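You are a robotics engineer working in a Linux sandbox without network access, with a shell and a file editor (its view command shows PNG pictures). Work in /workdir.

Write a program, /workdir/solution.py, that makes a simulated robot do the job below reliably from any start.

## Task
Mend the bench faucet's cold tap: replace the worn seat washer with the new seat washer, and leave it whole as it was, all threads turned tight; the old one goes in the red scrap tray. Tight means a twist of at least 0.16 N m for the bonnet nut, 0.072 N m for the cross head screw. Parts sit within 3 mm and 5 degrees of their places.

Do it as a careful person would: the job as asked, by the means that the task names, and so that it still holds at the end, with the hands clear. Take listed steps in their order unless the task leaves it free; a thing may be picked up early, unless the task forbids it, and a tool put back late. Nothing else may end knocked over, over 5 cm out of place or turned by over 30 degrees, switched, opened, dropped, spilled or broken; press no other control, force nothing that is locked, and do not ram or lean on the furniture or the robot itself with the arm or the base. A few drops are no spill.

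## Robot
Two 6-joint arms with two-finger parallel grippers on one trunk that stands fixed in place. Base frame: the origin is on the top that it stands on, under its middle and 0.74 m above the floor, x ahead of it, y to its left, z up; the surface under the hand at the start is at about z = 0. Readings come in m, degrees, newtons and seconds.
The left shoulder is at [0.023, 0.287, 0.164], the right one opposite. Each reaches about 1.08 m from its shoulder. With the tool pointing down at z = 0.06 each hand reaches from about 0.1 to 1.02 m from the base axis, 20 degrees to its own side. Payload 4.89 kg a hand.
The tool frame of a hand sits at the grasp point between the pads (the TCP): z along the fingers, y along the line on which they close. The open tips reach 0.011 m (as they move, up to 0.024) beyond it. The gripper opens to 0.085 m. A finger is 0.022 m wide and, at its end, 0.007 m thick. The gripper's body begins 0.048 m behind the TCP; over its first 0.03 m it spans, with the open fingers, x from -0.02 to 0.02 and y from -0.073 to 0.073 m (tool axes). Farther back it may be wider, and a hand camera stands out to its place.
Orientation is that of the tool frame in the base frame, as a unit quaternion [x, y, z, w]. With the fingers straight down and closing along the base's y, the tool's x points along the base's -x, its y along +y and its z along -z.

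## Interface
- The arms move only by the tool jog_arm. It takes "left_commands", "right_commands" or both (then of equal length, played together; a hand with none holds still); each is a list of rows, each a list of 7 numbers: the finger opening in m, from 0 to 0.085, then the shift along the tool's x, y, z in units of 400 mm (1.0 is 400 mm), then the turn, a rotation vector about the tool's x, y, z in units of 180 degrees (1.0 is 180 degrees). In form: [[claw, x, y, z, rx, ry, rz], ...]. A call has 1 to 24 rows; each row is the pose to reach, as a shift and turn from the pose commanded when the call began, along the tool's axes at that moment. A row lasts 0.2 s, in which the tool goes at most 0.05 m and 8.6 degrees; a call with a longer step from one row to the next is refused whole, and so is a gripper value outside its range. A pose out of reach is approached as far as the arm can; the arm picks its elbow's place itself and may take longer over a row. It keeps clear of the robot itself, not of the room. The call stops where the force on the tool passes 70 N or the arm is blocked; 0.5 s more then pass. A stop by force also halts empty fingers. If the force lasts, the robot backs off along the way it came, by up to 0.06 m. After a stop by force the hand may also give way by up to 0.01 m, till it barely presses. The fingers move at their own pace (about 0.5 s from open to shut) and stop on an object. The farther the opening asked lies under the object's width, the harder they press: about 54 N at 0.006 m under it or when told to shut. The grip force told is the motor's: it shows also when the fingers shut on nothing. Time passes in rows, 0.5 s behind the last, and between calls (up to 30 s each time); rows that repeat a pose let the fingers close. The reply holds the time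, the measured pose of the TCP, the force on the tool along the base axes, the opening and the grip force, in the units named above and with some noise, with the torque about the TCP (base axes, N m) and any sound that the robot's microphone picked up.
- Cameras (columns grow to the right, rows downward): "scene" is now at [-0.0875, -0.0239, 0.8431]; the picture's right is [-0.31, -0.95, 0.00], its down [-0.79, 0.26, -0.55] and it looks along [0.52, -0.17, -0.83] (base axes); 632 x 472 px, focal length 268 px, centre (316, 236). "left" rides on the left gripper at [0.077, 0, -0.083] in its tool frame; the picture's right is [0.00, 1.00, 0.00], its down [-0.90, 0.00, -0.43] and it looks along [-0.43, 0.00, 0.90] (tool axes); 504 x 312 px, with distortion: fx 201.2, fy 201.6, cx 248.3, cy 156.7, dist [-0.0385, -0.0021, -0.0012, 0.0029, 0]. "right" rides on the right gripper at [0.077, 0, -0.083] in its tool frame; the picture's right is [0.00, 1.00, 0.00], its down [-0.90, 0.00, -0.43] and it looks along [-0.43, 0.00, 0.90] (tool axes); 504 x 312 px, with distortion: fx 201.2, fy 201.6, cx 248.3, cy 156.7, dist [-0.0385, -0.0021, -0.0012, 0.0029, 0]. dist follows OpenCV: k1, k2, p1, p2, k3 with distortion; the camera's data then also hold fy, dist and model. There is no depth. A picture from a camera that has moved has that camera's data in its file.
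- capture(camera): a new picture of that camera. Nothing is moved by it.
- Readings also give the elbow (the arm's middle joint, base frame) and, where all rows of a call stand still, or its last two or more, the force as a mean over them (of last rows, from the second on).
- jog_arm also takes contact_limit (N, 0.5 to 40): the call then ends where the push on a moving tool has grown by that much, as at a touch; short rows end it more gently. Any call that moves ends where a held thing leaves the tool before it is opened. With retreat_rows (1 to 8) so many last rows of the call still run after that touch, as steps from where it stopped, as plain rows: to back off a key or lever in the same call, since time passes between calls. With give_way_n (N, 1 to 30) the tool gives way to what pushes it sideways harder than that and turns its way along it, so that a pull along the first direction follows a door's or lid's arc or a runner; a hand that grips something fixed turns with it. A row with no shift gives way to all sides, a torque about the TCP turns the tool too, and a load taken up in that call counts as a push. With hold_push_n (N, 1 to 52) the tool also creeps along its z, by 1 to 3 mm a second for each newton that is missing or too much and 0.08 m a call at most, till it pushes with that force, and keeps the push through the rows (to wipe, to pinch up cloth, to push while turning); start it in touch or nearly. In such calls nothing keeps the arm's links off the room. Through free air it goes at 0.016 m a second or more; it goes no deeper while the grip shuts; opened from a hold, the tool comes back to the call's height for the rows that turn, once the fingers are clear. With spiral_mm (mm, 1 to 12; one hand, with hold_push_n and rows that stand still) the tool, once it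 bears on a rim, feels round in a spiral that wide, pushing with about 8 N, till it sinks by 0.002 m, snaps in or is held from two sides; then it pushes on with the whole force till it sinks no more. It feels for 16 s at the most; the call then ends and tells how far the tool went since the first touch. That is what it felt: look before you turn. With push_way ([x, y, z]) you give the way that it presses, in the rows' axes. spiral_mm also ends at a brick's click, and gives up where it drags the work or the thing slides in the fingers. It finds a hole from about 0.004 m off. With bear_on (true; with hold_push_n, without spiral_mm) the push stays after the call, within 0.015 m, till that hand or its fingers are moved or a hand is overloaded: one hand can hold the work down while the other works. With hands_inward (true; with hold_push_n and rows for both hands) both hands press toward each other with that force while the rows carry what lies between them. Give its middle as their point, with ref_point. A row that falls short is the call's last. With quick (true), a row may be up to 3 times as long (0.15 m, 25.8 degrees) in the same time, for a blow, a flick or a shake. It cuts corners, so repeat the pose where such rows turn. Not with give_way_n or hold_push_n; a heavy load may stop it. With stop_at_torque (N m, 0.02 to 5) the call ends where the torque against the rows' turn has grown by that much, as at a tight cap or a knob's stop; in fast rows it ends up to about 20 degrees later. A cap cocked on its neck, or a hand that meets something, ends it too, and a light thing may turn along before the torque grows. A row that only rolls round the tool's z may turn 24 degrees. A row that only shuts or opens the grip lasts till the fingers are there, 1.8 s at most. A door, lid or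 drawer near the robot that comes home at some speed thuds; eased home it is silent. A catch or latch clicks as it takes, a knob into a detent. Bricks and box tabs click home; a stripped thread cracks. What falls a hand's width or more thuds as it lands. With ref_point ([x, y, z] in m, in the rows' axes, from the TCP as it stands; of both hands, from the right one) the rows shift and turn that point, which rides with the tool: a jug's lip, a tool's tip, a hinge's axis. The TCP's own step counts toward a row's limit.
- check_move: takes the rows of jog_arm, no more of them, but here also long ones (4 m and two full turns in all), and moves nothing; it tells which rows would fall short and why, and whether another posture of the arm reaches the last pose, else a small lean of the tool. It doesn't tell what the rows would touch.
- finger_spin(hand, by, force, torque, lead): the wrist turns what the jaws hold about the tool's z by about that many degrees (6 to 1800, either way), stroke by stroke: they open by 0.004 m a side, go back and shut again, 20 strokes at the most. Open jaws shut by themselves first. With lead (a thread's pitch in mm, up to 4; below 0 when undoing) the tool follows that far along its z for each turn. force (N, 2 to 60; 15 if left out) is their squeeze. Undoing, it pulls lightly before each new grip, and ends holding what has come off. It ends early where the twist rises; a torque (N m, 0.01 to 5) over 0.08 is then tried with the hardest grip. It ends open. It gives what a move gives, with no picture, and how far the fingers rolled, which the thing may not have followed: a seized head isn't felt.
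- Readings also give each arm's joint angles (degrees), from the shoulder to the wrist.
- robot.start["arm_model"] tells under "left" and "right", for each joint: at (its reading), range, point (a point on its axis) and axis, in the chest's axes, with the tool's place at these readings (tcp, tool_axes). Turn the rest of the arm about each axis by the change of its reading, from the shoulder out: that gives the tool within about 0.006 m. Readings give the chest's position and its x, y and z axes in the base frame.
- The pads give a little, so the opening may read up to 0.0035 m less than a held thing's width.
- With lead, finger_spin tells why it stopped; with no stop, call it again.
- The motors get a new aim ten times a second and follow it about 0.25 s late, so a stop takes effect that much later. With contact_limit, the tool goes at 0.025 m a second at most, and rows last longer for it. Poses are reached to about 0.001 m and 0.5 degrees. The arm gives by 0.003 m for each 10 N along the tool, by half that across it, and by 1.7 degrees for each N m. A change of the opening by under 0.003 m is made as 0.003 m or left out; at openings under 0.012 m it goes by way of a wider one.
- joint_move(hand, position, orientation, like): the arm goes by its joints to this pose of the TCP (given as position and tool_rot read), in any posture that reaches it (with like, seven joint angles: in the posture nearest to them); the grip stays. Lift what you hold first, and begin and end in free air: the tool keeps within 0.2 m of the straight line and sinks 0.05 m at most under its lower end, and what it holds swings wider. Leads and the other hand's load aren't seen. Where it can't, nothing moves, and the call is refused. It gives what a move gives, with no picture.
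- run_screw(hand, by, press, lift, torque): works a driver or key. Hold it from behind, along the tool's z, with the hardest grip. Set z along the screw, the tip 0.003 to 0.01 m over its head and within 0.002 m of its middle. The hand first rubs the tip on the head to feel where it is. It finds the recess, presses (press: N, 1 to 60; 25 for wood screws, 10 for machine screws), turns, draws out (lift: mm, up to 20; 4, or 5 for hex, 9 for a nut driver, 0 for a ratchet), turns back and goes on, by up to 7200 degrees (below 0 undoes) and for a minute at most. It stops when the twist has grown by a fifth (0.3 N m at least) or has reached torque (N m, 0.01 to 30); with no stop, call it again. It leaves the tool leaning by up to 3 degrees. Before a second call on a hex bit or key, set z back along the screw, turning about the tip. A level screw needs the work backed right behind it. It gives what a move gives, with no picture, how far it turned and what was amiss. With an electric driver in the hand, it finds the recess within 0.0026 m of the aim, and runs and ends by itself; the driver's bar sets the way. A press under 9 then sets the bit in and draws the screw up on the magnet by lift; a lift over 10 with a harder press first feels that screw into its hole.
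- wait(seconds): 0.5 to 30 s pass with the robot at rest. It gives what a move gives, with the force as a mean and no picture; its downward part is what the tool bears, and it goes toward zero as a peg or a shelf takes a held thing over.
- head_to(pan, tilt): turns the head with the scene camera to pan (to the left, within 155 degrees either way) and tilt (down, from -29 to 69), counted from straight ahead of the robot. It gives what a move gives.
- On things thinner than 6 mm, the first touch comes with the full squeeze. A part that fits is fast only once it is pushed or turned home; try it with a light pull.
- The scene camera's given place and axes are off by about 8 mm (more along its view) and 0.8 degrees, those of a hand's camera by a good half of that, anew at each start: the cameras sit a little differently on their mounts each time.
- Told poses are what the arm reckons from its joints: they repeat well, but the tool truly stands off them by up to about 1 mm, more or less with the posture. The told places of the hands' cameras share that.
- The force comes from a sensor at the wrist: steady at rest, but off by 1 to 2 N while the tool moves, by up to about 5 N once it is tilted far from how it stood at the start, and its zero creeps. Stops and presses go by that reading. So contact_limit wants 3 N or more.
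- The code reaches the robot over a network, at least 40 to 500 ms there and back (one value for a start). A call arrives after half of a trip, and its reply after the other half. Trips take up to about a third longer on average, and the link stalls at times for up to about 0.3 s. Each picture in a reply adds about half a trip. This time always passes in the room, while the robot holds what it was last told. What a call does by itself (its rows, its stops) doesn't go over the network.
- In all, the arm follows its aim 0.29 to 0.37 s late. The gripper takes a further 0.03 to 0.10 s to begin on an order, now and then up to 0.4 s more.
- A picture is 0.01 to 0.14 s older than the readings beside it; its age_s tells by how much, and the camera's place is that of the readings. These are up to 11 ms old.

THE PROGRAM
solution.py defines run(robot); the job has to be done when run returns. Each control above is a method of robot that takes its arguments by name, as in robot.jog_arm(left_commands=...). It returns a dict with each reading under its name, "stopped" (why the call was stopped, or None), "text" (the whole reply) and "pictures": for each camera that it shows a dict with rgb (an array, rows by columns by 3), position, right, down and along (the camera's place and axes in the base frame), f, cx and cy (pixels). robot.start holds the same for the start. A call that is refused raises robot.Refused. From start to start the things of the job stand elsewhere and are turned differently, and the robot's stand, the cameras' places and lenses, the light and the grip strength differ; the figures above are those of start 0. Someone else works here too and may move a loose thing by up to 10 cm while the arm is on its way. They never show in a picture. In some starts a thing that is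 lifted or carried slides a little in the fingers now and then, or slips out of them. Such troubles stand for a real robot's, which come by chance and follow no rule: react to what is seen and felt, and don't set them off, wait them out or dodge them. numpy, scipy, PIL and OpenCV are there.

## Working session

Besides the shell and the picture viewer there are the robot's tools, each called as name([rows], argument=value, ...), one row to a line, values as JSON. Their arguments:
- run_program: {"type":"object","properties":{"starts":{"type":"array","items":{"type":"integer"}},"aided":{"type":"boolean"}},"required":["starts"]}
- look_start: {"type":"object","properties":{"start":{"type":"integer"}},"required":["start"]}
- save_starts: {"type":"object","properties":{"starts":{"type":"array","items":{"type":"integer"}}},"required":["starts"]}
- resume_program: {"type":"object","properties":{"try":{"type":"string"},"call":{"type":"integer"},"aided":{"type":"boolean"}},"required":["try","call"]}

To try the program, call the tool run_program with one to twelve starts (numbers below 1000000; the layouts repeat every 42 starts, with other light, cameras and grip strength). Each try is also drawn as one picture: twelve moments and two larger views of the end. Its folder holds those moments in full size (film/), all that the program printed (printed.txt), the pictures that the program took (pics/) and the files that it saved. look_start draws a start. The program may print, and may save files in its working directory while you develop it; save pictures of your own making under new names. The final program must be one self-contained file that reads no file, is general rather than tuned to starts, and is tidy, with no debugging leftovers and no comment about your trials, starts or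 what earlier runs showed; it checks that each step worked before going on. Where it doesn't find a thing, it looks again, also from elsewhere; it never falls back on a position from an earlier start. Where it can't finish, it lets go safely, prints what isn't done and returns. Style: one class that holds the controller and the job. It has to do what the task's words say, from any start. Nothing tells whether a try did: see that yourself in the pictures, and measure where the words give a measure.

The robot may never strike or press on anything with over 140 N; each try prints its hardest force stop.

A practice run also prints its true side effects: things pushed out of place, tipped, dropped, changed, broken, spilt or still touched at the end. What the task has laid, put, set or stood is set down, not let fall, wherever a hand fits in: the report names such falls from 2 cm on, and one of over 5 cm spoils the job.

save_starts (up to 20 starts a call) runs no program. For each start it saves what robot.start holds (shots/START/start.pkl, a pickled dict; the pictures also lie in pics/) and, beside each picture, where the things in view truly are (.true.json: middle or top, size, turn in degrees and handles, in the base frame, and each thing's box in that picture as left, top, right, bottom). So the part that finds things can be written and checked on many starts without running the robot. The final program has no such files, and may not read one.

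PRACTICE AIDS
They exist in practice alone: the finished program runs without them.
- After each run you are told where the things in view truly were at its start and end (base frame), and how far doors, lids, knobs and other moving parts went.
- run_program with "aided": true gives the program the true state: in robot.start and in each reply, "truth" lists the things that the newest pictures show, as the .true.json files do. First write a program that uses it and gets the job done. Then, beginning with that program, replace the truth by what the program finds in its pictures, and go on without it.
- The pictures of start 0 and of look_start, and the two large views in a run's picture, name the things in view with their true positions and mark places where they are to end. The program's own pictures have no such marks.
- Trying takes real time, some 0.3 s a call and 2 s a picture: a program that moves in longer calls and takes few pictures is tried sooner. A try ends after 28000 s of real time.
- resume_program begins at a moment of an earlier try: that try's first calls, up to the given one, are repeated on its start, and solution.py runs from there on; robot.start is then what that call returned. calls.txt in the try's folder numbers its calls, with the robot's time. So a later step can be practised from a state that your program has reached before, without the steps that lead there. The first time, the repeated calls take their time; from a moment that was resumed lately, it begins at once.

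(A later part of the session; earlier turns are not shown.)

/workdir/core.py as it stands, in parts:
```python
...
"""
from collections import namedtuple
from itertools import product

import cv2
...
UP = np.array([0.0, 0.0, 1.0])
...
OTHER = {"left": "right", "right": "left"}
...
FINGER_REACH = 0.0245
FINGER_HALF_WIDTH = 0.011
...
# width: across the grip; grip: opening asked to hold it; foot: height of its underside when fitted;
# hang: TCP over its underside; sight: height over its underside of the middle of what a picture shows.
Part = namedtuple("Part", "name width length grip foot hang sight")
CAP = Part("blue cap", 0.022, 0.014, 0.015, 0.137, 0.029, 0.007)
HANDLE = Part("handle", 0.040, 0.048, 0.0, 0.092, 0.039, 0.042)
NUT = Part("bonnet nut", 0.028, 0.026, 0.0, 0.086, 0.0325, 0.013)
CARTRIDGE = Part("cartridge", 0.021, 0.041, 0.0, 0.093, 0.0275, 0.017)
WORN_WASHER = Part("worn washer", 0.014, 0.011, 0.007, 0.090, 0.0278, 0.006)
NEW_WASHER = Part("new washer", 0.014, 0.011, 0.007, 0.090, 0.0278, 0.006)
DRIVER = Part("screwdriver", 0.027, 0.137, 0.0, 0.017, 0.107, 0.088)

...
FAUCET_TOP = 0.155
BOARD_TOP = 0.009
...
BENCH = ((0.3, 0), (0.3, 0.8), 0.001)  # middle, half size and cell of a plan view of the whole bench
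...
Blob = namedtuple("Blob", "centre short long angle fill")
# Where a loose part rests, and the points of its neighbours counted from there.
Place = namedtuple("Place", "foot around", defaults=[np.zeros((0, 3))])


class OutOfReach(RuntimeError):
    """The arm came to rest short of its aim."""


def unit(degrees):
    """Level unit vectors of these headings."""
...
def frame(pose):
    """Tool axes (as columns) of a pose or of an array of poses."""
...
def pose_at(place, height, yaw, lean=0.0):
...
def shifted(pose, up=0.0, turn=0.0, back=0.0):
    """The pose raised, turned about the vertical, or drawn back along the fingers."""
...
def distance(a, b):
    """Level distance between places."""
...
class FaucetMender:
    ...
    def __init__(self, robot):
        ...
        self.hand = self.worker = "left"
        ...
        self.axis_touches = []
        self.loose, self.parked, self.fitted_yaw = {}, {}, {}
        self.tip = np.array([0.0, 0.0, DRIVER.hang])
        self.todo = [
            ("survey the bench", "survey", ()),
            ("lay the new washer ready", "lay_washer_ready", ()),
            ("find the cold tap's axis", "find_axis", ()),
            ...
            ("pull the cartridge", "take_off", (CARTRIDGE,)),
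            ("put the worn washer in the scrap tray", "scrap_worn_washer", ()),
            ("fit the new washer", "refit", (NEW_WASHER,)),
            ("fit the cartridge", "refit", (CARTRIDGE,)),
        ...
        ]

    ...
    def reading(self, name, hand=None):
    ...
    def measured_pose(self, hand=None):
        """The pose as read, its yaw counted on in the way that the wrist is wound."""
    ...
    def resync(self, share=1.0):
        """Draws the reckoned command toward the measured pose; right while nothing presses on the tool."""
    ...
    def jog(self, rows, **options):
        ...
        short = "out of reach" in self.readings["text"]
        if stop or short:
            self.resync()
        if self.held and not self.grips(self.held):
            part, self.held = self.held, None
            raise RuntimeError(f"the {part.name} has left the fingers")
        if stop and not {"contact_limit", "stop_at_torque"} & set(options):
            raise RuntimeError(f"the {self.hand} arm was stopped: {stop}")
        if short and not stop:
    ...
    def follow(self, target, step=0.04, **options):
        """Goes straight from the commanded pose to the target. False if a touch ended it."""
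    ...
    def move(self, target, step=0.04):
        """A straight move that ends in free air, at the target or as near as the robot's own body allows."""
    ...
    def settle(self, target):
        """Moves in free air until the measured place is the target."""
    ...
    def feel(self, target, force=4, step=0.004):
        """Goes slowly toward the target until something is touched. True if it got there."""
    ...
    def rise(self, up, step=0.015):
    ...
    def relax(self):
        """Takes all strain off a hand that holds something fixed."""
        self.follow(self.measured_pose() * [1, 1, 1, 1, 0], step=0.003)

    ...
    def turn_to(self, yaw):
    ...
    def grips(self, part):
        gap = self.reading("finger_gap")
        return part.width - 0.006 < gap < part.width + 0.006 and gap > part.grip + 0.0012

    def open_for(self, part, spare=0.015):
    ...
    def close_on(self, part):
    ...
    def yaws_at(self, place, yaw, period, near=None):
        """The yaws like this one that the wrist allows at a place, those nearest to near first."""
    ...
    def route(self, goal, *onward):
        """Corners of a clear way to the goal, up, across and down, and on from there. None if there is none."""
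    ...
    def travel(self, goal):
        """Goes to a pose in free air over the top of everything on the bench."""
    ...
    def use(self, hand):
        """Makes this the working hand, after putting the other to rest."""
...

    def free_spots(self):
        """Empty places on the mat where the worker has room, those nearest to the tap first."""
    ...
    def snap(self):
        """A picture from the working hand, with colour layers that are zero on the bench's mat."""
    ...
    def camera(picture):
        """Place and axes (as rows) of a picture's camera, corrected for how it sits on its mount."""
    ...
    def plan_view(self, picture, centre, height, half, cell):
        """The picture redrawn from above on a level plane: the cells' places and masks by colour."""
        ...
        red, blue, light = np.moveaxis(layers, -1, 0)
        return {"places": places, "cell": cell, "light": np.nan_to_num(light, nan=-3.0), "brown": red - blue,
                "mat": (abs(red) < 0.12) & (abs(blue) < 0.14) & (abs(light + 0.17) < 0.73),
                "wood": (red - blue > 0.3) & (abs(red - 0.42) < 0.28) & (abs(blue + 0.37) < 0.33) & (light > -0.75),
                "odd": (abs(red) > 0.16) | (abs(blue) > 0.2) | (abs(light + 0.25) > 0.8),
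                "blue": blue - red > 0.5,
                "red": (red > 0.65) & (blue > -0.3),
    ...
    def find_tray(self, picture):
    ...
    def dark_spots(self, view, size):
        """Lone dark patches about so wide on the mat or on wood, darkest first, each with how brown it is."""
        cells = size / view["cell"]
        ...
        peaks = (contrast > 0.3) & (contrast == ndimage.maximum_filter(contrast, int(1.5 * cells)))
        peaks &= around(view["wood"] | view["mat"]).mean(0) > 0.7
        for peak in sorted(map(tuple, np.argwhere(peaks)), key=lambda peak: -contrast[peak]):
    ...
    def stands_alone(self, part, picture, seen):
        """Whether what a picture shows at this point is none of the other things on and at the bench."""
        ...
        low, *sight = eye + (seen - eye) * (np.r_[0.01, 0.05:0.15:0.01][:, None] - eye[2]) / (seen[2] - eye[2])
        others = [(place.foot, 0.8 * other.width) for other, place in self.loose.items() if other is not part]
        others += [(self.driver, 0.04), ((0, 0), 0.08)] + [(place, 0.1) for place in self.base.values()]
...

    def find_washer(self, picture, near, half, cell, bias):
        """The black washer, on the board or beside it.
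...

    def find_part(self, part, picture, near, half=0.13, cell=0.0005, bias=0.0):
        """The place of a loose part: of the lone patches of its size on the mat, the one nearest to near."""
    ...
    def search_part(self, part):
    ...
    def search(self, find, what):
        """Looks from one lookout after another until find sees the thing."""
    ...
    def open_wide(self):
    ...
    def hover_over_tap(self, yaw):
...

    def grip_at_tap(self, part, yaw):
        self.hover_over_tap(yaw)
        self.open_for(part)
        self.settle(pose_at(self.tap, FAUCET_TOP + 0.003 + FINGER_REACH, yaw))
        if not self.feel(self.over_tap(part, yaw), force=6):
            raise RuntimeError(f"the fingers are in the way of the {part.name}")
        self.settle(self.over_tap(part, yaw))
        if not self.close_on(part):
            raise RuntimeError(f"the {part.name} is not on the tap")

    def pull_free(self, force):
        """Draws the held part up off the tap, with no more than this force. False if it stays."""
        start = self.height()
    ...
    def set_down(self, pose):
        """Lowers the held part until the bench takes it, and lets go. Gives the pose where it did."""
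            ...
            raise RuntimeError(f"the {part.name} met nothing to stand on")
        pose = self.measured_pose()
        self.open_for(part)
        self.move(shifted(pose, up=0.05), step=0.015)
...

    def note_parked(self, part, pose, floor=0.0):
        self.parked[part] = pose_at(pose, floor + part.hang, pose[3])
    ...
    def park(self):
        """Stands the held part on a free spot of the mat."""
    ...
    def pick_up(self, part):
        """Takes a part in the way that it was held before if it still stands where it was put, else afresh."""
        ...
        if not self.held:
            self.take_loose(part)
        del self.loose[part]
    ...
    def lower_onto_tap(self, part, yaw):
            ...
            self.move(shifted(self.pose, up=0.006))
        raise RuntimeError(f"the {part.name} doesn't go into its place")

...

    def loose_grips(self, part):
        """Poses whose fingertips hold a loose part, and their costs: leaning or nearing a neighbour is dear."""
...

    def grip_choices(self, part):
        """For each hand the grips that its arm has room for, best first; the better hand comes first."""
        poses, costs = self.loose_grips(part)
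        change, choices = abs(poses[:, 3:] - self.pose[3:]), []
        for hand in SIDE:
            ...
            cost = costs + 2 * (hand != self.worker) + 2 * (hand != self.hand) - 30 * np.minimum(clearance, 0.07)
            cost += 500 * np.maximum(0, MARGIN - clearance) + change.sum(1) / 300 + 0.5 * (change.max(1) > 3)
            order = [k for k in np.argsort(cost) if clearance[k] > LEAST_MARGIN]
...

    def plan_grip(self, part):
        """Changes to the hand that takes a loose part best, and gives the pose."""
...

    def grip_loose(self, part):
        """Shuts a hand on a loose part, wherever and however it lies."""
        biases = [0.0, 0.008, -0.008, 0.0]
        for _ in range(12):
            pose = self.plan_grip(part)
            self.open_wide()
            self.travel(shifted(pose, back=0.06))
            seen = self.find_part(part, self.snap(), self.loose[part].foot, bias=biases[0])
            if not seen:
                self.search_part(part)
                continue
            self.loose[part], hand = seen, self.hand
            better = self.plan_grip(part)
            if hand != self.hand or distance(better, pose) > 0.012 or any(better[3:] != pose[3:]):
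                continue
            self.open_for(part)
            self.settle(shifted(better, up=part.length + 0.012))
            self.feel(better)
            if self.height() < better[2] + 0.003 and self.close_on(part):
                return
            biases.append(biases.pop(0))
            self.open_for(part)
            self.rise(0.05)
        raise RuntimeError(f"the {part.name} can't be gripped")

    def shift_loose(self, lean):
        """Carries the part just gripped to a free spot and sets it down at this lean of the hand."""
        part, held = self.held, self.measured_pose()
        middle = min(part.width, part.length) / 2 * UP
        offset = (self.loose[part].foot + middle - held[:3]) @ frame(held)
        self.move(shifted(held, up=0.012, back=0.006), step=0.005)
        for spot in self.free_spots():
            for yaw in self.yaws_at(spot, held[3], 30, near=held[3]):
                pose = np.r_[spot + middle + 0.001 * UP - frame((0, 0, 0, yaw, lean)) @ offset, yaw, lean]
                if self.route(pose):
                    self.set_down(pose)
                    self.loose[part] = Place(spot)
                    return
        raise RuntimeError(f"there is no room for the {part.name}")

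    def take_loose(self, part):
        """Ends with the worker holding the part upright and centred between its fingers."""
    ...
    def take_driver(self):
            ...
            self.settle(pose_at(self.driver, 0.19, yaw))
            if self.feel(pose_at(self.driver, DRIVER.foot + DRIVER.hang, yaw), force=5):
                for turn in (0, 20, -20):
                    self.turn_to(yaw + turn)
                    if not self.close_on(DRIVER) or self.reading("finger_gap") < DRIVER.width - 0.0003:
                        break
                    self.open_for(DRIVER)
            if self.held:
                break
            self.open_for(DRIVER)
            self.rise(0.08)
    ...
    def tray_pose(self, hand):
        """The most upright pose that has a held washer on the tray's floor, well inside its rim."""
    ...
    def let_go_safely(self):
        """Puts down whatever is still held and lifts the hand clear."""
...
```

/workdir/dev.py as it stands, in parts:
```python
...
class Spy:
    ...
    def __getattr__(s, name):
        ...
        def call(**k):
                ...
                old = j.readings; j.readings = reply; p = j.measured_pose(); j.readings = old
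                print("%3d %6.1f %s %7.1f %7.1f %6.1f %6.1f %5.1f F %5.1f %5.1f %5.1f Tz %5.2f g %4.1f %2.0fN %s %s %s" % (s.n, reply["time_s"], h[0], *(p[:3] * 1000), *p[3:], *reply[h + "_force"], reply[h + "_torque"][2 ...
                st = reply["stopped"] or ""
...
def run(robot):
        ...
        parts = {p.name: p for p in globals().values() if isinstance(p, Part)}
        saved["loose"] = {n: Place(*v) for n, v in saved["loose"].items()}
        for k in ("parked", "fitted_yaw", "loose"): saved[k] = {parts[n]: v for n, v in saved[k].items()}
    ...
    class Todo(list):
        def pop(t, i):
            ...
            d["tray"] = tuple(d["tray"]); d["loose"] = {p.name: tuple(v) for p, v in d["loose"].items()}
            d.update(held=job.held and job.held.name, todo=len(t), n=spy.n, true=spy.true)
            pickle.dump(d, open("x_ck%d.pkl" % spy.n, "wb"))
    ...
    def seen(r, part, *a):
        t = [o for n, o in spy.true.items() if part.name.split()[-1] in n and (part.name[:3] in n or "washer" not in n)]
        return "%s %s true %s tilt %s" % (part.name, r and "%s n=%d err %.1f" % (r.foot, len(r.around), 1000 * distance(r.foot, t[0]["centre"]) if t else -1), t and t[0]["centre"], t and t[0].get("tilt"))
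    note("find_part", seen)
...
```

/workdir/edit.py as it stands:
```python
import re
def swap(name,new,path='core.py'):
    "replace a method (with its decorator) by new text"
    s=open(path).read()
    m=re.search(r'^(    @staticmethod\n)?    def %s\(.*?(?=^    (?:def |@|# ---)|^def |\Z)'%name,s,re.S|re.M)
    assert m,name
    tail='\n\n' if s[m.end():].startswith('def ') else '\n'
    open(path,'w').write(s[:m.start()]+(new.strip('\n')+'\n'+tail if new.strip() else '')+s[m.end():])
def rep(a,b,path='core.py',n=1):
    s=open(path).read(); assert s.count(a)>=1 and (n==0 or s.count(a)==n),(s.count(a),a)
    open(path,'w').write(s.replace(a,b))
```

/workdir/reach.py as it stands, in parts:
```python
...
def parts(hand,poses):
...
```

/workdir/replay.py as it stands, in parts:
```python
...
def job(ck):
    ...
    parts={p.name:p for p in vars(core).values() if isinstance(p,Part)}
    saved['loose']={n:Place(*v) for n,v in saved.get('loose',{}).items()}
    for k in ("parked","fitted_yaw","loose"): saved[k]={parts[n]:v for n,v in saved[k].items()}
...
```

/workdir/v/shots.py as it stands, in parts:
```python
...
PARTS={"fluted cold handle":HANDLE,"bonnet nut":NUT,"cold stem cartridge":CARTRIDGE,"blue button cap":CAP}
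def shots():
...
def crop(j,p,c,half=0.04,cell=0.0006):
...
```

View /workdir/v/a.png

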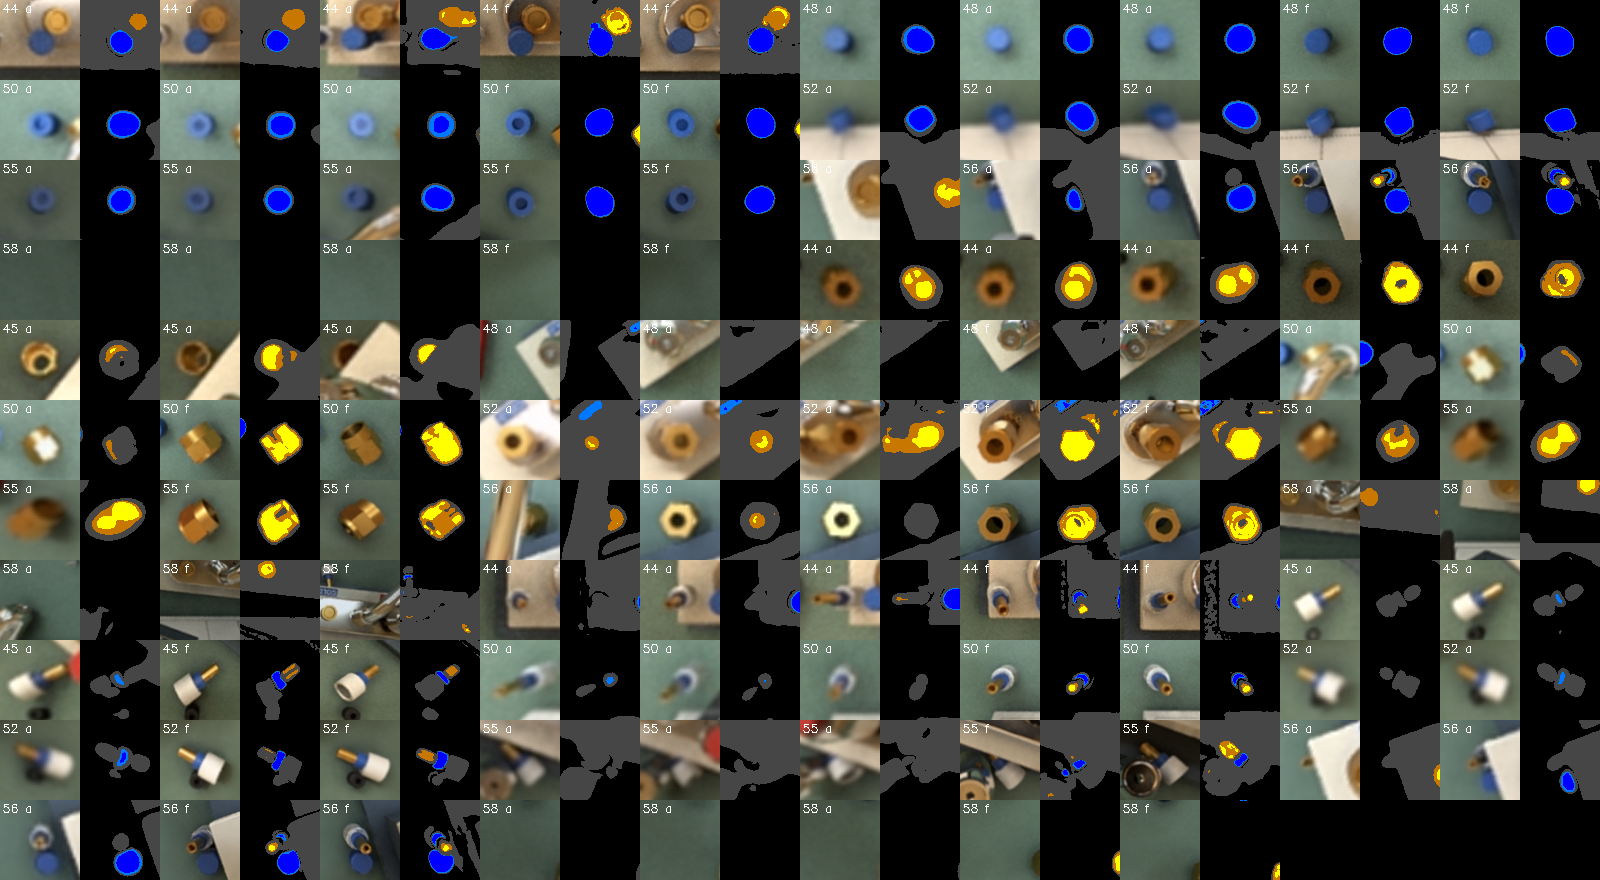

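```bash
cd /workdir && python - <<'E'
from edit import *
rep('''from collections import namedtuple
from itertools''','''from collections import namedtuple
from contextlib import suppress
from itertools''')
rep('''# hang: TCP over its underside; sight: height over its underside of the middle of what a picture shows.
Part = namedtuple("Part", "name width length grip foot hang sight")
CAP = Part("blue cap", 0.022, 0.014, 0.015, 0.137, 0.029, 0.007)
HANDLE = Part("handle", 0.040, 0.048, 0.0, 0.092, 0.039, 0.042)
NUT = Part("bonnet nut", 0.028, 0.026, 0.0, 0.086, 0.0325, 0.013)
CARTRIDGE = Part("cartridge", 0.021, 0.041, 0.0, 0.093, 0.0275, 0.017)
''','''# hang: TCP over its underside; sight: height over its underside of the middle of what a picture shows;
# looks: the masks of a plan view that may show it.
Part = namedtuple("Part", "name width length grip foot hang sight looks", defaults=[()])
CAP = Part("blue cap", 0.022, 0.014, 0.015, 0.137, 0.029, 0.007, ("blue",))
HANDLE = Part("handle", 0.040, 0.048, 0.0, 0.092, 0.039, 0.042, ("odd",))
NUT = Part("bonnet nut", 0.028, 0.026, 0.0, 0.086, 0.0325, 0.013, ("brass", "odd"))
CARTRIDGE = Part("cartridge", 0.021, 0.041, 0.0, 0.093, 0.0275, 0.015, ("pale",))
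''')
rep('''# Where a loose part rests, and the points of its neighbours counted from there.
Place = namedtuple("Place", "foot around", defaults=[np.zeros((0, 3))])


class OutOfReach(RuntimeError):
    """The arm came to rest short of its aim."""
''','''# Where a loose part rests, the heading of its outline, and the points of the board beside it.
Place = namedtuple("Place", "foot angle board", defaults=[None, np.zeros((0, 3))])


class OutOfReach(RuntimeError):
    """The arm came to rest short of its aim."""


class Missed(RuntimeError):
    """A part is not on the tap, or doesn't go onto it."""


class Dropped(RuntimeError):
    """A part has slipped out of the fingers."""

    def __init__(self, part):
        super().__init__(f"the {part.name} has slipped out of the fingers")
        self.part = part
''')
rep('''        self.loose, self.parked, self.fitted_yaw = {}, {}, {}
''','''        self.loose, self.parked, self.fitted_yaw = {}, {}, {}
        self.dropped = []
''')
rep('''"lay_washer_ready", ()),''','''"lay_ready", (NEW_WASHER,)),''')
rep('''            ("put the worn washer in the scrap tray", "scrap_worn_washer", ()),
''','''            ("take out the worn washer", "take_off_worn_washer", ()),
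            ("put the worn washer in the scrap tray", "scrap_worn_washer", ()),
''')
rep('''        if stop or short:
            self.resync()
        if self.held and not self.grips(self.held):
            part, self.held = self.held, None
            raise RuntimeError(f"the {part.name} has left the fingers")
''','''        lost = self.held and not self.grips(self.held)
        if stop or short or lost:
            self.resync()
        if lost:
            part, self.held = self.held, None
            raise Dropped(part)
''')
rep('''        self.follow(self.measured_pose() * [1, 1, 1, 1, 0], step=0.003)''','''        pose = self.measured_pose()
        self.follow(pose * [1, 1, 1, 1, abs(pose[4]) > 5], step=0.003)''')
rep('''        return part.width - 0.006 < gap < part.width + 0.006 and gap > part.grip + 0.0012
''','''        return max(part.width - 0.006, part.grip + 0.0012) < gap < np.hypot(part.width, part.length) + 0.002
''')
swap('free_spots','''
    def is_free(self, place, part, spacing):
        """Whether this place is on the open mat and so far from all other parts."""
        others = [other.foot for key, other in self.loose.items() if key is not part]
        return distance(self.free, place).min() < 0.012 and all(distance(place, foot) > spacing for foot in others)

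    def free_spots(self):
        """Empty places on the mat where the worker has room: the roomy ones first, by their distance from the tap."""
        spots = sorted(self.free, key=lambda spot: distance(spot, self.tap))
        return (spot for spacing in (0.075, 0.062) for spot in spots if self.is_free(spot, self.held, spacing))
''')
rep('''        return {"places": places, "cell": cell, "light": np.nan_to_num(light, nan=-3.0), "brown": red - blue,
''','''        odd = (abs(red) > 0.16) | (abs(blue) > 0.2) | (abs(light + 0.25) > 0.8)
        return {"places": places, "cell": cell, "light": np.nan_to_num(light, nan=-3.0), "brown": red - blue,
''')
rep('''                "odd": (abs(red) > 0.16) | (abs(blue) > 0.2) | (abs(light + 0.25) > 0.8),
''','''                "odd": odd,
                "pale": odd & (light > -0.7),
                "brass": blue < -0.5,
''')
rep('''"""Lone dark patches about so wide on the mat or on wood, darkest first, each with how brown it is."""''','''"""Lone dark patches about so wide on mat, wood or tray, darkest first, each with how brown it is."""''')
rep('''around(view["wood"] | view["mat"]).mean(0)''','''around(view["wood"] | view["mat"] | view["red"]).mean(0)''')
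rep('''(place.foot, 0.8 * other.width) for other''','''(place.foot, max(0.018, 0.8 * other.width)) for other''')
swap('find_washer','''
    def find_washer(self, part, picture, near, half, cell, bias):
        """A black washer, on the board or beside it.

        At the board's edge a positive bias favours its lying on the board, a negative one on the mat.
        """
        view = self.plan_view(picture, near, 0.01, half, cell)
        eye = self.camera(picture)[0]
        patches = ndimage.label(ndimage.binary_opening(view["wood"], iterations=round(0.003 / cell)))[0]
        for blob, brown in self.dark_spots(view, part.width):
            if blob.short < 0.0105 or brown > 0.8 or not self.stands_alone(part, picture, blob.centre):
                continue
            middles = part.sight + np.array([[0], [BOARD_TOP]])
            low, high = eye + (blob.centre - eye) * (middles - eye[2]) / (0.01 - eye[2]) - part.sight * UP
            near = (patches > 0) & (distance(view["places"], low) < 0.045)
            board = view["places"][near]
            if len(board) > 20:
                nearest = patches[near] == patches[near][np.argmin(distance(board, low))]
                hull = cv2.convexHull(board[nearest, :2].astype(np.float32))
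                inside = sum(cv2.pointPolygonTest(hull, tuple(place[:2]), True) for place in (low, high))
                if inside + 0.007 + bias > 0:
                    return Place(high)
            return Place(low, board=board[::max(1, len(board) // 1500)])
        return None
''')
swap('find_part','''
    def find_part(self, part, picture, near, half=0.14, cell=0.0005, bias=0.0):
        """The place of a loose part: of the whole, lone patches of its size, the one nearest to near."""
        if not part.looks:
            return self.find_washer(part, picture, near, half, cell, bias)
        view = self.plan_view(picture, near, part.sight, half, cell)
        border = ~ndimage.binary_erosion(view["light"] > -3, iterations=round(0.003 / cell))
        steps, (least, most) = round(0.002 / cell), sorted([part.width, part.length])
        for colour in part.looks:
            mask = ndimage.binary_opening(ndimage.binary_closing(view[colour], iterations=steps), iterations=steps)
            patches = ndimage.label(mask)[0]
            blobs = [blob for blob in self.blobs(view, ~np.isin(patches, patches[border]) & mask, 0.5 * least)
                     if blob.short < 1.5 * part.width and 0.6 * part.width < blob.long < 1.8 * most
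                     and self.stands_alone(part, picture, blob.centre)]
            if blobs:
                blob = min(blobs, key=lambda blob: distance(blob.centre, near))
                return Place(blob.centre * [1, 1, 0], blob.angle)
        return None
''')
swap('grip_at_tap','''
    def grip_at_tap(self, part, yaw):
        self.hover_over_tap(yaw)
        self.open_for(part)
        self.settle(pose_at(self.tap, FAUCET_TOP + 0.003 + FINGER_REACH, yaw))
        if not self.feel(self.over_tap(part, yaw), force=6):
            raise Missed(f"something is in the way of the fingers at the {part.name}")
        self.settle(self.over_tap(part, yaw))
        if not self.close_on(part) or self.reading("finger_gap") < part.width - 0.0035:
            self.open_for(part)
            raise Missed(f"the {part.name} is not on the tap")
''')
rep('''raise RuntimeError(f"the {part.name} doesn't go into its place")''','''raise Missed(f"the {part.name} doesn't go into its place")''')
swap('loose_grips','''
    @staticmethod
    def pinch(foot, yaws, lean, pad):
        """Poses with the fingertips just over the ground, and a part at this offset along the pads' width."""
        sine, axes = np.sin(np.radians(lean)), frame([(0, 0, 0, yaw, lean) for yaw in yaws])
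        tips = foot + (0.0015 + FINGER_HALF_WIDTH * abs(sine) + pad * sine) * UP - pad * axes[..., 0]
        return np.column_stack([tips - FINGER_REACH * axes[..., 2], yaws, np.full(len(yaws), lean)])

    def loose_grips(self, part, failed):
        """Poses that hold a loose part, and their costs: dear are leaning, neighbours and yaws that have failed."""
        foot, angle, board = self.loose[part]
        around = [board, self.room.data[self.room.query_ball_point(foot, 0.06)]]
        around += [place.foot + other.width / 2 * unit(np.arange(0, 360, 30))
                   for other, place in self.loose.items() if other is not part]
        around = np.concatenate(around) - foot
        yaws = np.arange(-240.0, 241, 10)
        ahead = around @ unit(yaws).T
        across = abs(around @ unit(yaws + 90).T) - max(part.width, part.length) / 2 - 0.016
        askew = 0 if angle is None else 4 * np.sin(np.radians(2 * (yaws - angle))) ** 2
        askew += sum(30 * np.cos(np.radians(yaws - yaw)) ** 4 for yaw in failed)
        poses, costs = [], []
        for lean in (0, 15, -15, 25, -25, 35, 45, 55):
            sine, cosine = np.sin(np.radians(lean)), np.cos(np.radians(lean))
            middle = -np.sign(lean) * min(FINGER_HALF_WIDTH, 0.005 + 0.00012 * abs(lean))
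            pads = np.clip(middle + np.array([0, 0.004, -0.004, 0.007, -0.007]), -FINGER_HALF_WIDTH, FINGER_HALF_WIDTH)
            beside = abs(ahead - pads[:, None, None] * cosine) - FINGER_HALF_WIDTH * cosine - 0.008 * abs(sine)
            spare = np.maximum(beside, across).min(1, initial=0.006)
            cost = 100 * abs(pads - middle)[:, None] - 250 * spare + 5 * (spare < 0.0015) + 10 * (spare < -0.002)
            poses.append(self.pinch(foot, yaws, lean, pads[cost.argmin(0), None]))
            costs.append(cost.min(0) + askew + 1.5 * (lean != 0) + abs(lean) / 25)
        return np.concatenate(poses), np.concatenate(costs)
''')
rep('''    def grip_choices(self, part):''','''    def grip_choices(self, part, failed=()):''')
rep('''self.loose_grips(part)
''','''self.loose_grips(part, failed)
''')
rep('''+ 0.5 * (change.max(1) > 3)''','''+ (change.max(1) > 3)''')
swap('plan_grip','''
    def plan_grip(self, part, failed):
        """Changes to the hand that takes a loose part best, and gives the pose."""
        for hand, poses in self.grip_choices(part, failed):
            self.use(hand)
            for pose in poses[:40]:
                if self.route(shifted(pose, back=0.06), pose):
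                    return pose
        raise RuntimeError(f"no hand can reach the {part.name}")
''')
swap('grip_loose','''
    def grip_loose(self, part):
        """Shuts a hand on a loose part, wherever and however it lies."""
        failed, spare = [], max(0, part.length - part.width) + 0.015
        for _ in range(15):
            pose = self.plan_grip(part, failed)
            self.open_wide()
            self.travel(shifted(pose, back=0.06))
            bias = (0.0, 0.008, -0.008)[len(failed) % 3]
            seen = self.find_part(part, self.snap(), self.loose[part].foot, bias=bias)
            if not seen:
                failed.append(pose[3])
                self.search_part(part)
                continue
            if distance(seen.foot, self.loose[part].foot) > 0.02:
                failed = []
            self.loose[part], hand = seen, self.hand
            better = self.plan_grip(part, failed)
            if hand != self.hand or distance(better, pose) > 0.012 or any(abs(better - pose)[3:] > 10):
                continue
            self.open_for(part, spare)
            self.settle(shifted(better, back=0.055))
            with suppress(OutOfReach):
                self.feel(better)
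            if np.linalg.norm(self.reading("position") - better[:3]) < 0.004 and self.close_on(part):
                return
            failed.append(better[3])
            self.open_for(part, spare)
            self.move(shifted(self.measured_pose(), back=0.05), step=0.015)
        raise RuntimeError(f"the {part.name} can't be gripped")
''')
swap('shift_loose','''
    def shift_loose(self, lean):
        """Carries the part just gripped to a free spot and sets it down at this lean. Gives the hand's yaw there."""
        part, held = self.held, self.measured_pose()
        middle = min(part.width, part.length) / 2 * UP
        offset = (self.loose[part].foot + middle - held[:3]) @ frame(held)
        self.move(shifted(held, up=0.008, back=0.01), step=0.005)
        for spot in self.free_spots():
            for yaw in self.yaws_at(spot, held[3], 30, near=held[3]):
                pose = np.r_[spot + middle + 0.001 * UP - frame((0, 0, 0, yaw, lean)) @ offset, yaw, lean]
                if self.route(pose):
                    self.set_down(pose)
                    self.loose[part] = Place(spot)
                    return yaw
        raise RuntimeError(f"there is no room for the {part.name}")
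''')
swap('take_loose','''
    def gap_at(self, part, pose):
        """Opens, goes to the pose and shuts again, which centres the part along the closing line."""
        self.open_for(part, max(0, part.length - part.width) + 0.025)
        self.turn_to(pose[3])
        self.settle(pose)
        self.close_on(part)
        return self.reading("finger_gap")

    def take_loose(self, part):
        """Ends with the worker holding the part upright and centred between its fingers."""
        for _ in range(8):
            self.grip_loose(part)
            pose, foot = self.measured_pose(), self.loose[part].foot
            if self.hand != self.worker or abs(pose[4]) > 2 or not self.is_free(foot, part, 0.05):
                self.shift_loose(pose[4])
                continue
            yaws = [self.yaws_at(pose, pose[3] + 90, 180, near=pose[3])[0], pose[3]]
            gaps = np.array([self.gap_at(part, pose_at(pose, part.hang, yaw)) for yaw in yaws])
            self.loose[part] = Place(pose[:3] * [1, 1, 0])
            if gaps.max() > max(part.width, part.length) + 0.0055:
                self.open_for(part, 0.03)
                self.rise(0.05)
            elif gaps.min() < NUT.width - 0.001 if part is NUT else np.ptp(gaps) > 0.001:
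                self.upend(part, self.stem_yaw(part, yaws[np.argmax(gaps * (part.width - part.length))]))
            elif self.held and (part is not NUT or self.find_flats(NUT)):
                return
        raise RuntimeError(f"the {part.name} can't be stood upright")

    def find_flats(self, part):
        """Shuts on a six-sided part, at other yaws if need be, until the pads lie on two flats."""
        pose = self.pose
        for turn in (0, 20, -20, 40):
            self.open_for(part)
            self.turn_to(pose[3] + turn)
            if not self.close_on(part) or self.reading("finger_gap") < part.width + 0.0005:
                return self.held is not None
        return True

    def stem_yaw(self, part, across):
        """The yaw across a lying part for upending it; the cartridge's brass stem has to go up."""
        foot = self.loose[part].foot
        self.open_for(part, 0.04)
        self.rise(0.05)
        if part is not CARTRIDGE:
            return across
        view = self.plan_view(self.snap(), foot, 0.007, 0.022, 0.0005)
        along = (view["places"] - foot) @ unit(across)
        return across + 180 * (along[view["brown"] > np.percentile(view["brown"], 96)].mean() > 0)
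''')
swap('upend','''
    def upend(self, part, yaw):
        """Takes a part by its round sides and tips it by a quarter turn, the end on the camera's side going up."""
        foot, pad = self.loose[part].foot, min(0, part.length / 2 - 0.0115)
        for pose in self.pinch(foot, self.yaws_at(foot, yaw, 360), -15 * (part.width > 0.02), pad):
            self.travel(shifted(pose, up=0.05))
            self.open_for(part, 0.03)
            if self.feel(pose) and self.close_on(part):
                return self.shift_loose(66)
        self.open_for(part, 0.03)
        self.rise(0.05)
        return yaw

    def turn_over(self, part):
        """Stands the held part on its other end and takes it again."""
        self.park()
        self.upend(part, self.upend(part, self.parked.pop(part)[3]))
        self.pick_up(part)

    def retrieve(self, part):
        """Finds a part that has slipped out, back on the tap or on the bench, and stands it on the mat."""
        yaw, over_tap = self.pose[3], distance(self.pose, self.tap) < 0.02
        self.loose.pop(part, None)
        self.rise(0.04)
        with suppress(Missed):
            if over_tap:
                self.grip_at_tap(part, yaw)
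        if self.held and self.pull_free(55):
            self.park()
        else:
            self.open_for(part)
            self.search_part(part)
        self.lay_ready(part)
''')
rep('''                for turn in (0, 20, -20):
                    self.turn_to(yaw + turn)
                    if not self.close_on(DRIVER) or self.reading("finger_gap") < DRIVER.width - 0.0003:
                        break
                    self.open_for(DRIVER)
            if self.held:
                break
''','''                if self.find_flats(DRIVER):
                    break
''')
rep('''            if self.feel(pose_at(self.driver, DRIVER.foot + DRIVER.hang, yaw), force=5):
                if self.find_flats(DRIVER):
                    break
''','''            if self.feel(pose_at(self.driver, DRIVER.foot + DRIVER.hang, yaw), force=5) and self.find_flats(DRIVER):
                break
''')
swap('lay_washer_ready','''
    def lay_ready(self, part):
        self.take_loose(part)
        self.note_parked(part, self.measured_pose())
        self.open_for(part)
        self.rise(0.05)
''')
swap('note_parked','''
    def note_parked(self, part, pose):
        self.parked[part] = pose_at(pose, part.hang, pose[3])
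        self.loose[part] = Place(pose[:3] * [1, 1, 0])
''')
swap('scrap_worn_washer','''
    def take_off_worn_washer(self):
        if self.tray_pose(self.worker) is None:
            self.use(OTHER[self.worker])
        self.grip_at_tap(WORN_WASHER, self.yaws_at(self.tap, self.tap_yaw, 180)[0])
        if not self.pull_free(28):
            raise RuntimeError("the worn washer doesn't come out")

    def scrap_worn_washer(self):
        """Sets the worn washer down in the tray, once a close look has shown that this still stands there."""
        if not self.held:
            self.pick_up(WORN_WASHER)
        steady = False
        for _ in range(5):
            pose = self.tray_pose(self.hand)
            if pose is None:
                break
            if steady:
                self.loose[WORN_WASHER] = Place(self.set_down(pose)[:3] * [1, 1, 0])
                return
            self.travel(shifted(pose, up=0.18))
            before = self.tray.centre
            self.tray = self.find_tray(self.snap()) or self.search(self.find_tray, "scrap tray")
            steady = distance(before, self.tray.centre) < 0.02
        raise RuntimeError("the scrap tray is out of reach")
''')
swap('work','''
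    def do_step(self):
        """Does the next step. If a part slips out on the way, getting it back becomes the next one."""
        _, step, arguments = self.todo[0]
        try:
            getattr(self, step)(*arguments)
            self.todo.pop(0)
        except Dropped as drop:
            if drop.part is DRIVER or len(self.dropped) > 5:
                raise
            self.dropped.append(drop.part)
            if step.startswith(("take_off", "lay_ready", "retrieve")):
                self.todo.pop(0)
            self.todo.insert(0, (f"pick up the {drop.part.name}, which has slipped out", "retrieve", (drop.part,)))

    def work(self):
        try:
            while self.todo:
                self.do_step()
            print("The cold tap has its new washer and is whole again.")
        except (RuntimeError, self.robot.Refused) as trouble:
            print(f"Stopped: {trouble}. Not done: {'; '.join(step[0] for step in self.todo)}.")
            self.let_go_safely()
''')
E
grep -h "set_fingers<close_on<take_driver" runs/041_start*/x_log.txt | awk '{print $17}' | sort | uniq -c; grep -h "close_on<grip_at_tap" runs/04[13]_start*/x_log.txt | awk '{print $17}' | sort -n | uniq -c | tr '\n' ' '; grep -h "~moved" runs/041_start7/x_log.txt | cut -c1-150; sed -n 370,385p runs/041_start7/x_log.txt | cut -c1-130
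```

```text
      1 42N
      2 44N
      6 45N
      1 46N
      2 49N
      4 51N
      1 53N
      1 20N       1 21N       3 22N       1 23N       2 24N       1 25N       4 26N       3 27N       2 28N       1 29N       3 30N       2 31N       1 32N       1 34N       1 35N       3 36N       2 37N       4 38N       2 39N      11 40N       9 41N       6 42N      10 43N      16 44N      10 45N       2 46N       2 48N       5 49N      14 50N       4 51N       3 52N       5 53N       3 54N    ~moved 326 bonnet nut [0.401, 0.041, 0.013] -> [0.338, 0.067, 0.013] yaw 56.0 52.0 tilt 0
   ~moved 455 cross head screw [0.44, -0.28, 0.042] -> [0.439, -0.28, 0.072] yaw -161.0 -161.0 tilt 0
   ~moved 457 cross head screw [0.439, -0.28, 0.072] -> [0.44, -0.28, 0.226] yaw -161.0 -161.0 tilt 0
   ~moved 458 cross head screw [0.44, -0.28, 0.226] -> [0.337, -0.155, 0.227] yaw -161.0 -161.0 tilt 0
   ~moved 459 cross head screw [0.337, -0.155, 0.227] -> [0.336, -0.155, 0.184] yaw -161.0 -161.0 tilt 0
   ~moved 460 cross head screw [0.336, -0.155, 0.184] -> [0.337, -0.156, 0.138] yaw -161.0 -161.0 tilt 0
379  637.2 r   400.7    38.4   32.7  -40.7  -0.1 F  -0.3  -0.9   0.7 Tz  0.01 g 28.1 51N set_fingers<close_on<take_loose<pick_up<r
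380  638.9 r   400.7    38.4   32.7  -40.7  -0.1 F   0.3  -0.5   0.0 Tz  0.00 g 53.2  0N set_fingers<open_for<take_loose<pick_up<r
381  640.6 r   400.8    38.5   32.6 -100.4  -0.2 F   0.0   0.4   0.6 Tz  0.00 g 53.2  0N roll<turn_to<take_loose<pick_up<refit_nut
382  641.7 r   400.8    38.5   32.7 -100.3  -0.2 F  -0.2   0.2   0.6 Tz  0.00 g 53.2  0N move<settle<take_loose<pick_up<refit_nut 
383  643.5 r   400.9    38.6   32.8 -100.3  -0.2 F  -0.2  -0.1   0.4 Tz  0.01 g 28.1 50N set_fingers<close_on<take_loose<pick_up<r
384  645.2 r   400.9    38.6   32.8 -100.3  -0.2 F   0.1  -0.2   0.5 Tz  0.02 g 53.2  0N set_fingers<open_for<take_loose<pick_up<r
385  646.9 r   400.9    38.6   32.7  -40.5  -0.2 F   0.3  -0.2   0.8 Tz  0.00 g 53.2  0N roll<turn_to<take_loose<pick_up<refit_nut
386  648.0 r   400.9    38.6   32.7  -40.6  -0.1 F  -0.1  -0.2   0.8 Tz  0.01 g 53.2  0N move<settle<take_loose<pick_up<refit_nut 
387  649.8 r   400.8    38.0   32.9  -40.6  -0.3 F   0.2   0.1   2.7 Tz  0.00 g 28.1 51N set_fingers<close_on<take_loose<pick_up<r
388  651.5 r   400.7    38.2   31.8  -40.6  -0.3 F   0.4  -0.1   1.1 Tz  0.01 g 53.2  0N set_fingers<open_for<take_loose<pick_up<r
389  653.2 r   400.8    38.3   31.8 -100.2  -0.2 F   0.3  -0.2   0.6 Tz  0.02 g 53.2  0N roll<turn_to<take_loose<pick_up<refit_nut
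390  654.3 r   400.8    38.3   31.8 -100.1  -0.2 F   0.2  -0.2   0.6 Tz  0.02 g 53.2  0N move<settle<take_loose<pick_up<refit_nut 
391  655.4 r   400.8    38.3   31.8 -100.1  -0.2 F   0.5  -0.4   0.6 Tz  0.02 g 53.2  0N move<settle<take_loose<pick_up<refit_nut 
392  656.6 r   400.7    38.1   32.8 -100.6   0.2 F   0.8  -0.5   0.4 Tz  0.02 g 53.2  0N move<settle<take_loose<pick_up<refit_nut 
393  658.3 r   400.7    38.2   32.9 -100.6   0.2 F   0.6  -0.3   0.5 Tz  0.02 g 28.1 50N set_fingers<close_on<take_loose<pick_up<r
394  659.9 r   400.3    38.3   62.0 -100.6   0.2 F   1.0  -0.3   0.0 Tz  0.00 g 28.1 50N move<rise<pick_up<refit_nut  
```

```bash
cd /workdir && grep -h "set_fingers<close_on<take_driver" runs/04[13]_start*/x_log.txt | grep -o " g *[0-9.]*" | sort | uniq -c | tr '\n' ' '; echo; grep -h "close_on<grip_at_tap" runs/0{38,39,41,43}_start*/x_log.txt | grep -o " g *[0-9.]*" | awk '{print $2}' | sort -n | uniq -c | awk '{printf "%s:%s ",$2,$1}'; echo; grep -h "close_on<take_loose<lay" runs/0{34,38,41,43}_start*/x_log.txt | grep -o " g *[0-9.]*" | awk '{printf "%s ",$2}'
```

```text
      1  g 25.8       8  g 25.9      13  g 26.0       5  g 26.1 
11.5:5 11.6:3 11.7:1 11.9:2 12.0:7 20.3:4 20.4:12 20.5:4 21.9:2 22.0:12 22.1:8 27.9:4 28.0:6 28.1:10 39.4:3 39.5:3 39.6:53 39.7:5 
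9.3 11.1 11.1 11.1 11.6 11.2 11.5 11.5 12.0 12.0 11.5 12.0 13.1 13.7 11.5 11.5 11.6 11.2 12.0 12.0 11.6 11.6 12.0 12.0 11.5 11.3 11.9 11.5 12.1 12.1 11.6 11.6 11.6 11.6 12.0 12.0 12.4 12.4 11.5 11.5 11.6 12.0 
```

```bash
cd /workdir && python - <<'E'
from edit import *
rep('''Part("screwdriver", 0.027,''','''Part("screwdriver", 0.026,''')
rep('''{n: Place(*v) for n, v in saved["loose"].items()}''','''{n: Place(v[0]) for n, v in saved["loose"].items()}
        saved["dropped"] = [parts[n] for n in saved.get("dropped", [])]''','dev.py')
rep('''            d.update(held=''','''            d["dropped"] = [p.name for p in d["dropped"]]
            d.update(held=''','dev.py')
rep('''"%s n=%d err %.1f" % (r.foot, len(r.around), ''','''"%s angle %.0f n=%d err %.1f" % (r.foot, r.angle or 0, len(r.board), ''','dev.py')
rep('''true %s tilt %s" % (part.name''','''true %s tilt %s yaw %s" % (part.name''','dev.py')
rep('''t and t[0].get("tilt"))''','''t and t[0].get("tilt"), t and t[0].get("yaw"))''','dev.py')
rep('''{n:Place(*v) for n,v in saved.get('loose',{}).items()}''','''{n:Place(v[0]) for n,v in saved.get('loose',{}).items()}''','replay.py')
E
grep -n "== call" runs/043_start54/x_log.txt; tail -5 runs/043_start54/x_log.txt | cut -c1-160
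cat > v/fp.py <<'E'
import sys; sys.path.insert(0,'.'); sys.path.insert(0,'v')
from shots import *
import time
out={}
for run,j,label,pose,p,true in shots():
    j.loose={}
    for n,part in PARTS.items():
        c=np.array(true[n]['centre'])
        j.loose={q:Place(np.array(true[m]['centre'])*[1,1,0]) for m,q in PARTS.items() if m!=n}
        for m,q in (('new seat washer',NEW_WASHER),): j.loose[q]=Place(np.array(true[m]['centre'])*[1,1,0])
        if label in('parked '+part.name,'fallen '+n): r=j.find_part(part,p,c)
        elif label=='after': r=j.find_part(part,p,*BENCH)
        elif label=='before' and 0: r=j.find_part(part,p,*BENCH)
        else: continue
        out.setdefault((part.name,run),[]).append('%s:%s'%(label[0] if label[0]=='p' else '%s(z%.0f t%s)'%(label[0],c[2]*1000,true[n]['tilt']) if label[0]=='f' else 'a', '-' if r is None else '%.0f'%(1000*distance(r.foot,c))+('/%.0f'%((r.angle-true[n]['yaw']+45)%90-45) if label[0]=='f' else '')))
for k in sorted(out): print(k,' '.join(out[k]))
E
python v/fp.py
```

```text
25:== call 24 t 33 done: survey the bench worker left tap-true [0.1 1.1]
64:== call 67 t 98 done: lay the new washer ready 
84:== call 87 t 134 done: find the cold tap's axis worker left tap-true [0.1 0.3]
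103:== call 105 t 161 done: take off the cap 
214:== call 217 t 403 done: undo the screw and take off the handle tip [  4.2   0.3 112.4]
256:== call 261 t 490 done: take off the bonnet nut worker left tap-true [nan nan]
282  525.4 l   310.2  -130.2   62.7  -61.7   0.1 F   0.4  -0.7   0.1 Tz  0.02 g  0.0 30N move<travel<set_down<park<take_off thud STOP
   !! 282 stopped in row 5 (left hand): the held thing left the tool; the commanded pose is now the measured one
283  527.1 l   310.2  -130.0   62.6  -61.7   0.1 F   0.4  -0.6  -0.1 Tz  0.01 g 12.0  0N set_fingers<let_go_safely  
284  531.6 l   309.8  -129.8  138.4  -61.7   0.1 F  -0.7  -1.2  -0.4 Tz  0.00 g 12.0  0N feel<let_go_safely  
285  536.1 l   310.1  -130.1  210.5  -61.7   0.1 F  -0.2  -0.6  -0.5 Tz -0.02 g 12.0  0N feel<let_go_safely  
('blue cap', '44') p:0 a:- a:- a:- f(z88 t0):- f(z88 t0):-
('blue cap', '45') p:1 a:- a:- a:-
('blue cap', '48') p:2 a:1 a:2 a:2 f(z7 t0):2/-11 f(z7 t0):1/-11
('blue cap', '50') p:1 a:5 a:4 a:4 f(z7 t180):2/-34 f(z7 t180):2/-7
('blue cap', '52') p:3 a:1 a:2 a:5 f(z11 t90):3/8 f(z11 t90):2/-2
('blue cap', '55') p:0 a:0 a:2 a:3 f(z7 t180):1/-18 f(z7 t180):1/-18
('blue cap', '56') p:2 a:- a:- a:- f(z7 t0):- f(z7 t0):1/-14
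('blue cap', '58') p:0 a:146 a:146 a:- f(z7 t0):- f(z7 t0):79/12
('bonnet nut', '44') p:- a:4 a:4 a:4 f(z13 t0):3/-19 f(z13 t0):-
('bonnet nut', '45') p:2 a:1 a:- a:-
('bonnet nut', '48') p:3 a:260 a:250 a:257 f(z198 t0):- f(z198 t0):-
('bonnet nut', '50') p:4 a:- a:3 a:5 f(z14 t90):3/-0 f(z14 t90):4/-3
('bonnet nut', '52') p:- a:- a:423 a:- f(z104 t0):- f(z104 t0):-
('bonnet nut', '55') p:2 a:4 a:4 a:5 f(z14 t90):2/-5 f(z14 t90):2/-2
('bonnet nut', '56') p:2 a:- a:0 a:1 f(z13 t0):- f(z13 t0):3/-31
('bonnet nut', '58') p:1 a:215 a:208 a:208 f(z197 t0):- f(z197 t0):-
('cartridge', '44') p:3 a:363 a:- a:- f(z83 t0):- f(z83 t0):-
('cartridge', '45') p:3 a:2 a:1 a:704 f(z9 t103):3/-2 f(z9 t103):6/-0
('cartridge', '48') p:5 a:1852 a:1685 a:-
('cartridge', '50') p:3 a:292 a:4 a:9 f(z21 t0):6/32 f(z21 t0):6/32
('cartridge', '52') p:5 a:- a:3 a:4 f(z9 t103):- f(z9 t103):-
('cartridge', '55') p:3 a:- a:- a:- f(z21 t103):139/8 f(z21 t103):-
('cartridge', '56') p:3 a:- a:187 a:- f(z21 t0):- f(z21 t0):-
('cartridge', '58') p:1 a:54 a:55 a:- f(z21 t0):57/-39 f(z21 t0):54/-21
('handle', '44') p:3 a:3 a:3 a:6 f(z24 t180):4/-44 f(z24 t180):3/-44
('handle', '45') p:1 a:- a:- a:- f(z105 t0):- f(z105 t0):-
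('handle', '48') p:3 a:- a:423 a:- f(z105 t0):- f(z105 t0):-
('handle', '50') p:3 a:- a:381 a:377 f(z105 t0):- f(z105 t0):-
('handle', '52') p:5 a:10 a:3 a:8 f(z20 t90):5/-4 f(z20 t90):10/2
('handle', '55') p:2 a:- a:- a:- f(z24 t0):- f(z24 t0):-
('handle', '56') p:4 a:21 a:12 a:1 f(z20 t90):10/-16 f(z20 t90):3/-20
('handle', '58') p:2 a:363 a:371 a:376 f(z20 t90):- f(z20 t90):9/6
```

```bash
cd /workdir && cat > v/fp2.py <<'E'
import sys; sys.path.insert(0,'.'); sys.path.insert(0,'v')
from shots import *
tiles=[]
for run,j,label,pose,p,true in shots():
    for n,part in PARTS.items():
        c=np.array(true[n]['centre'])
        j.loose={q:Place(np.array(true[m]['centre'])*[1,1,0]) for m,q in PARTS.items() if m!=n}
        for m,q in (('new seat washer',NEW_WASHER),): j.loose[q]=Place(np.array(true[m]['centre'])*[1,1,0])
        if label in('parked '+part.name,'fallen '+n): r=j.find_part(part,p,c)
        elif label=='after': r=j.find_part(part,p,*BENCH)
        else: continue
        if r is None and (label=='after' or c[2]>0.03 or c[2]<0): continue
        if r is not None and distance(r.foot,c)<0.012: continue
        at=c.copy() if r is None else r.foot.copy(); at[2]=part.sight
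        im,v=crop(j,p,at,0.05,0.001); m=np.zeros_like(im)
        for k,col in zip(part.looks[::-1],((90,90,90),(0,255,255))): m[v[k]]=col
        cv2.putText(im,'%s %s %s'%(run,label[0],part.name[-6:]),(2,12),0,0.4,(255,255,255),1)
        cv2.putText(m,'miss %d'%j.stands_alone(part,p,at) if r is None else 'false',(2,12),0,0.4,(0,0,255),1)
        tiles.append(np.hstack([im,m]))
tiles+=[0*tiles[0]]*(-len(tiles)%7)
cv2.imwrite('v/a.png',np.vstack([np.hstack(tiles[i:i+7]) for i in range(0,len(tiles),7)]))
E
python v/fp2.py
```

```text
(no output)
```

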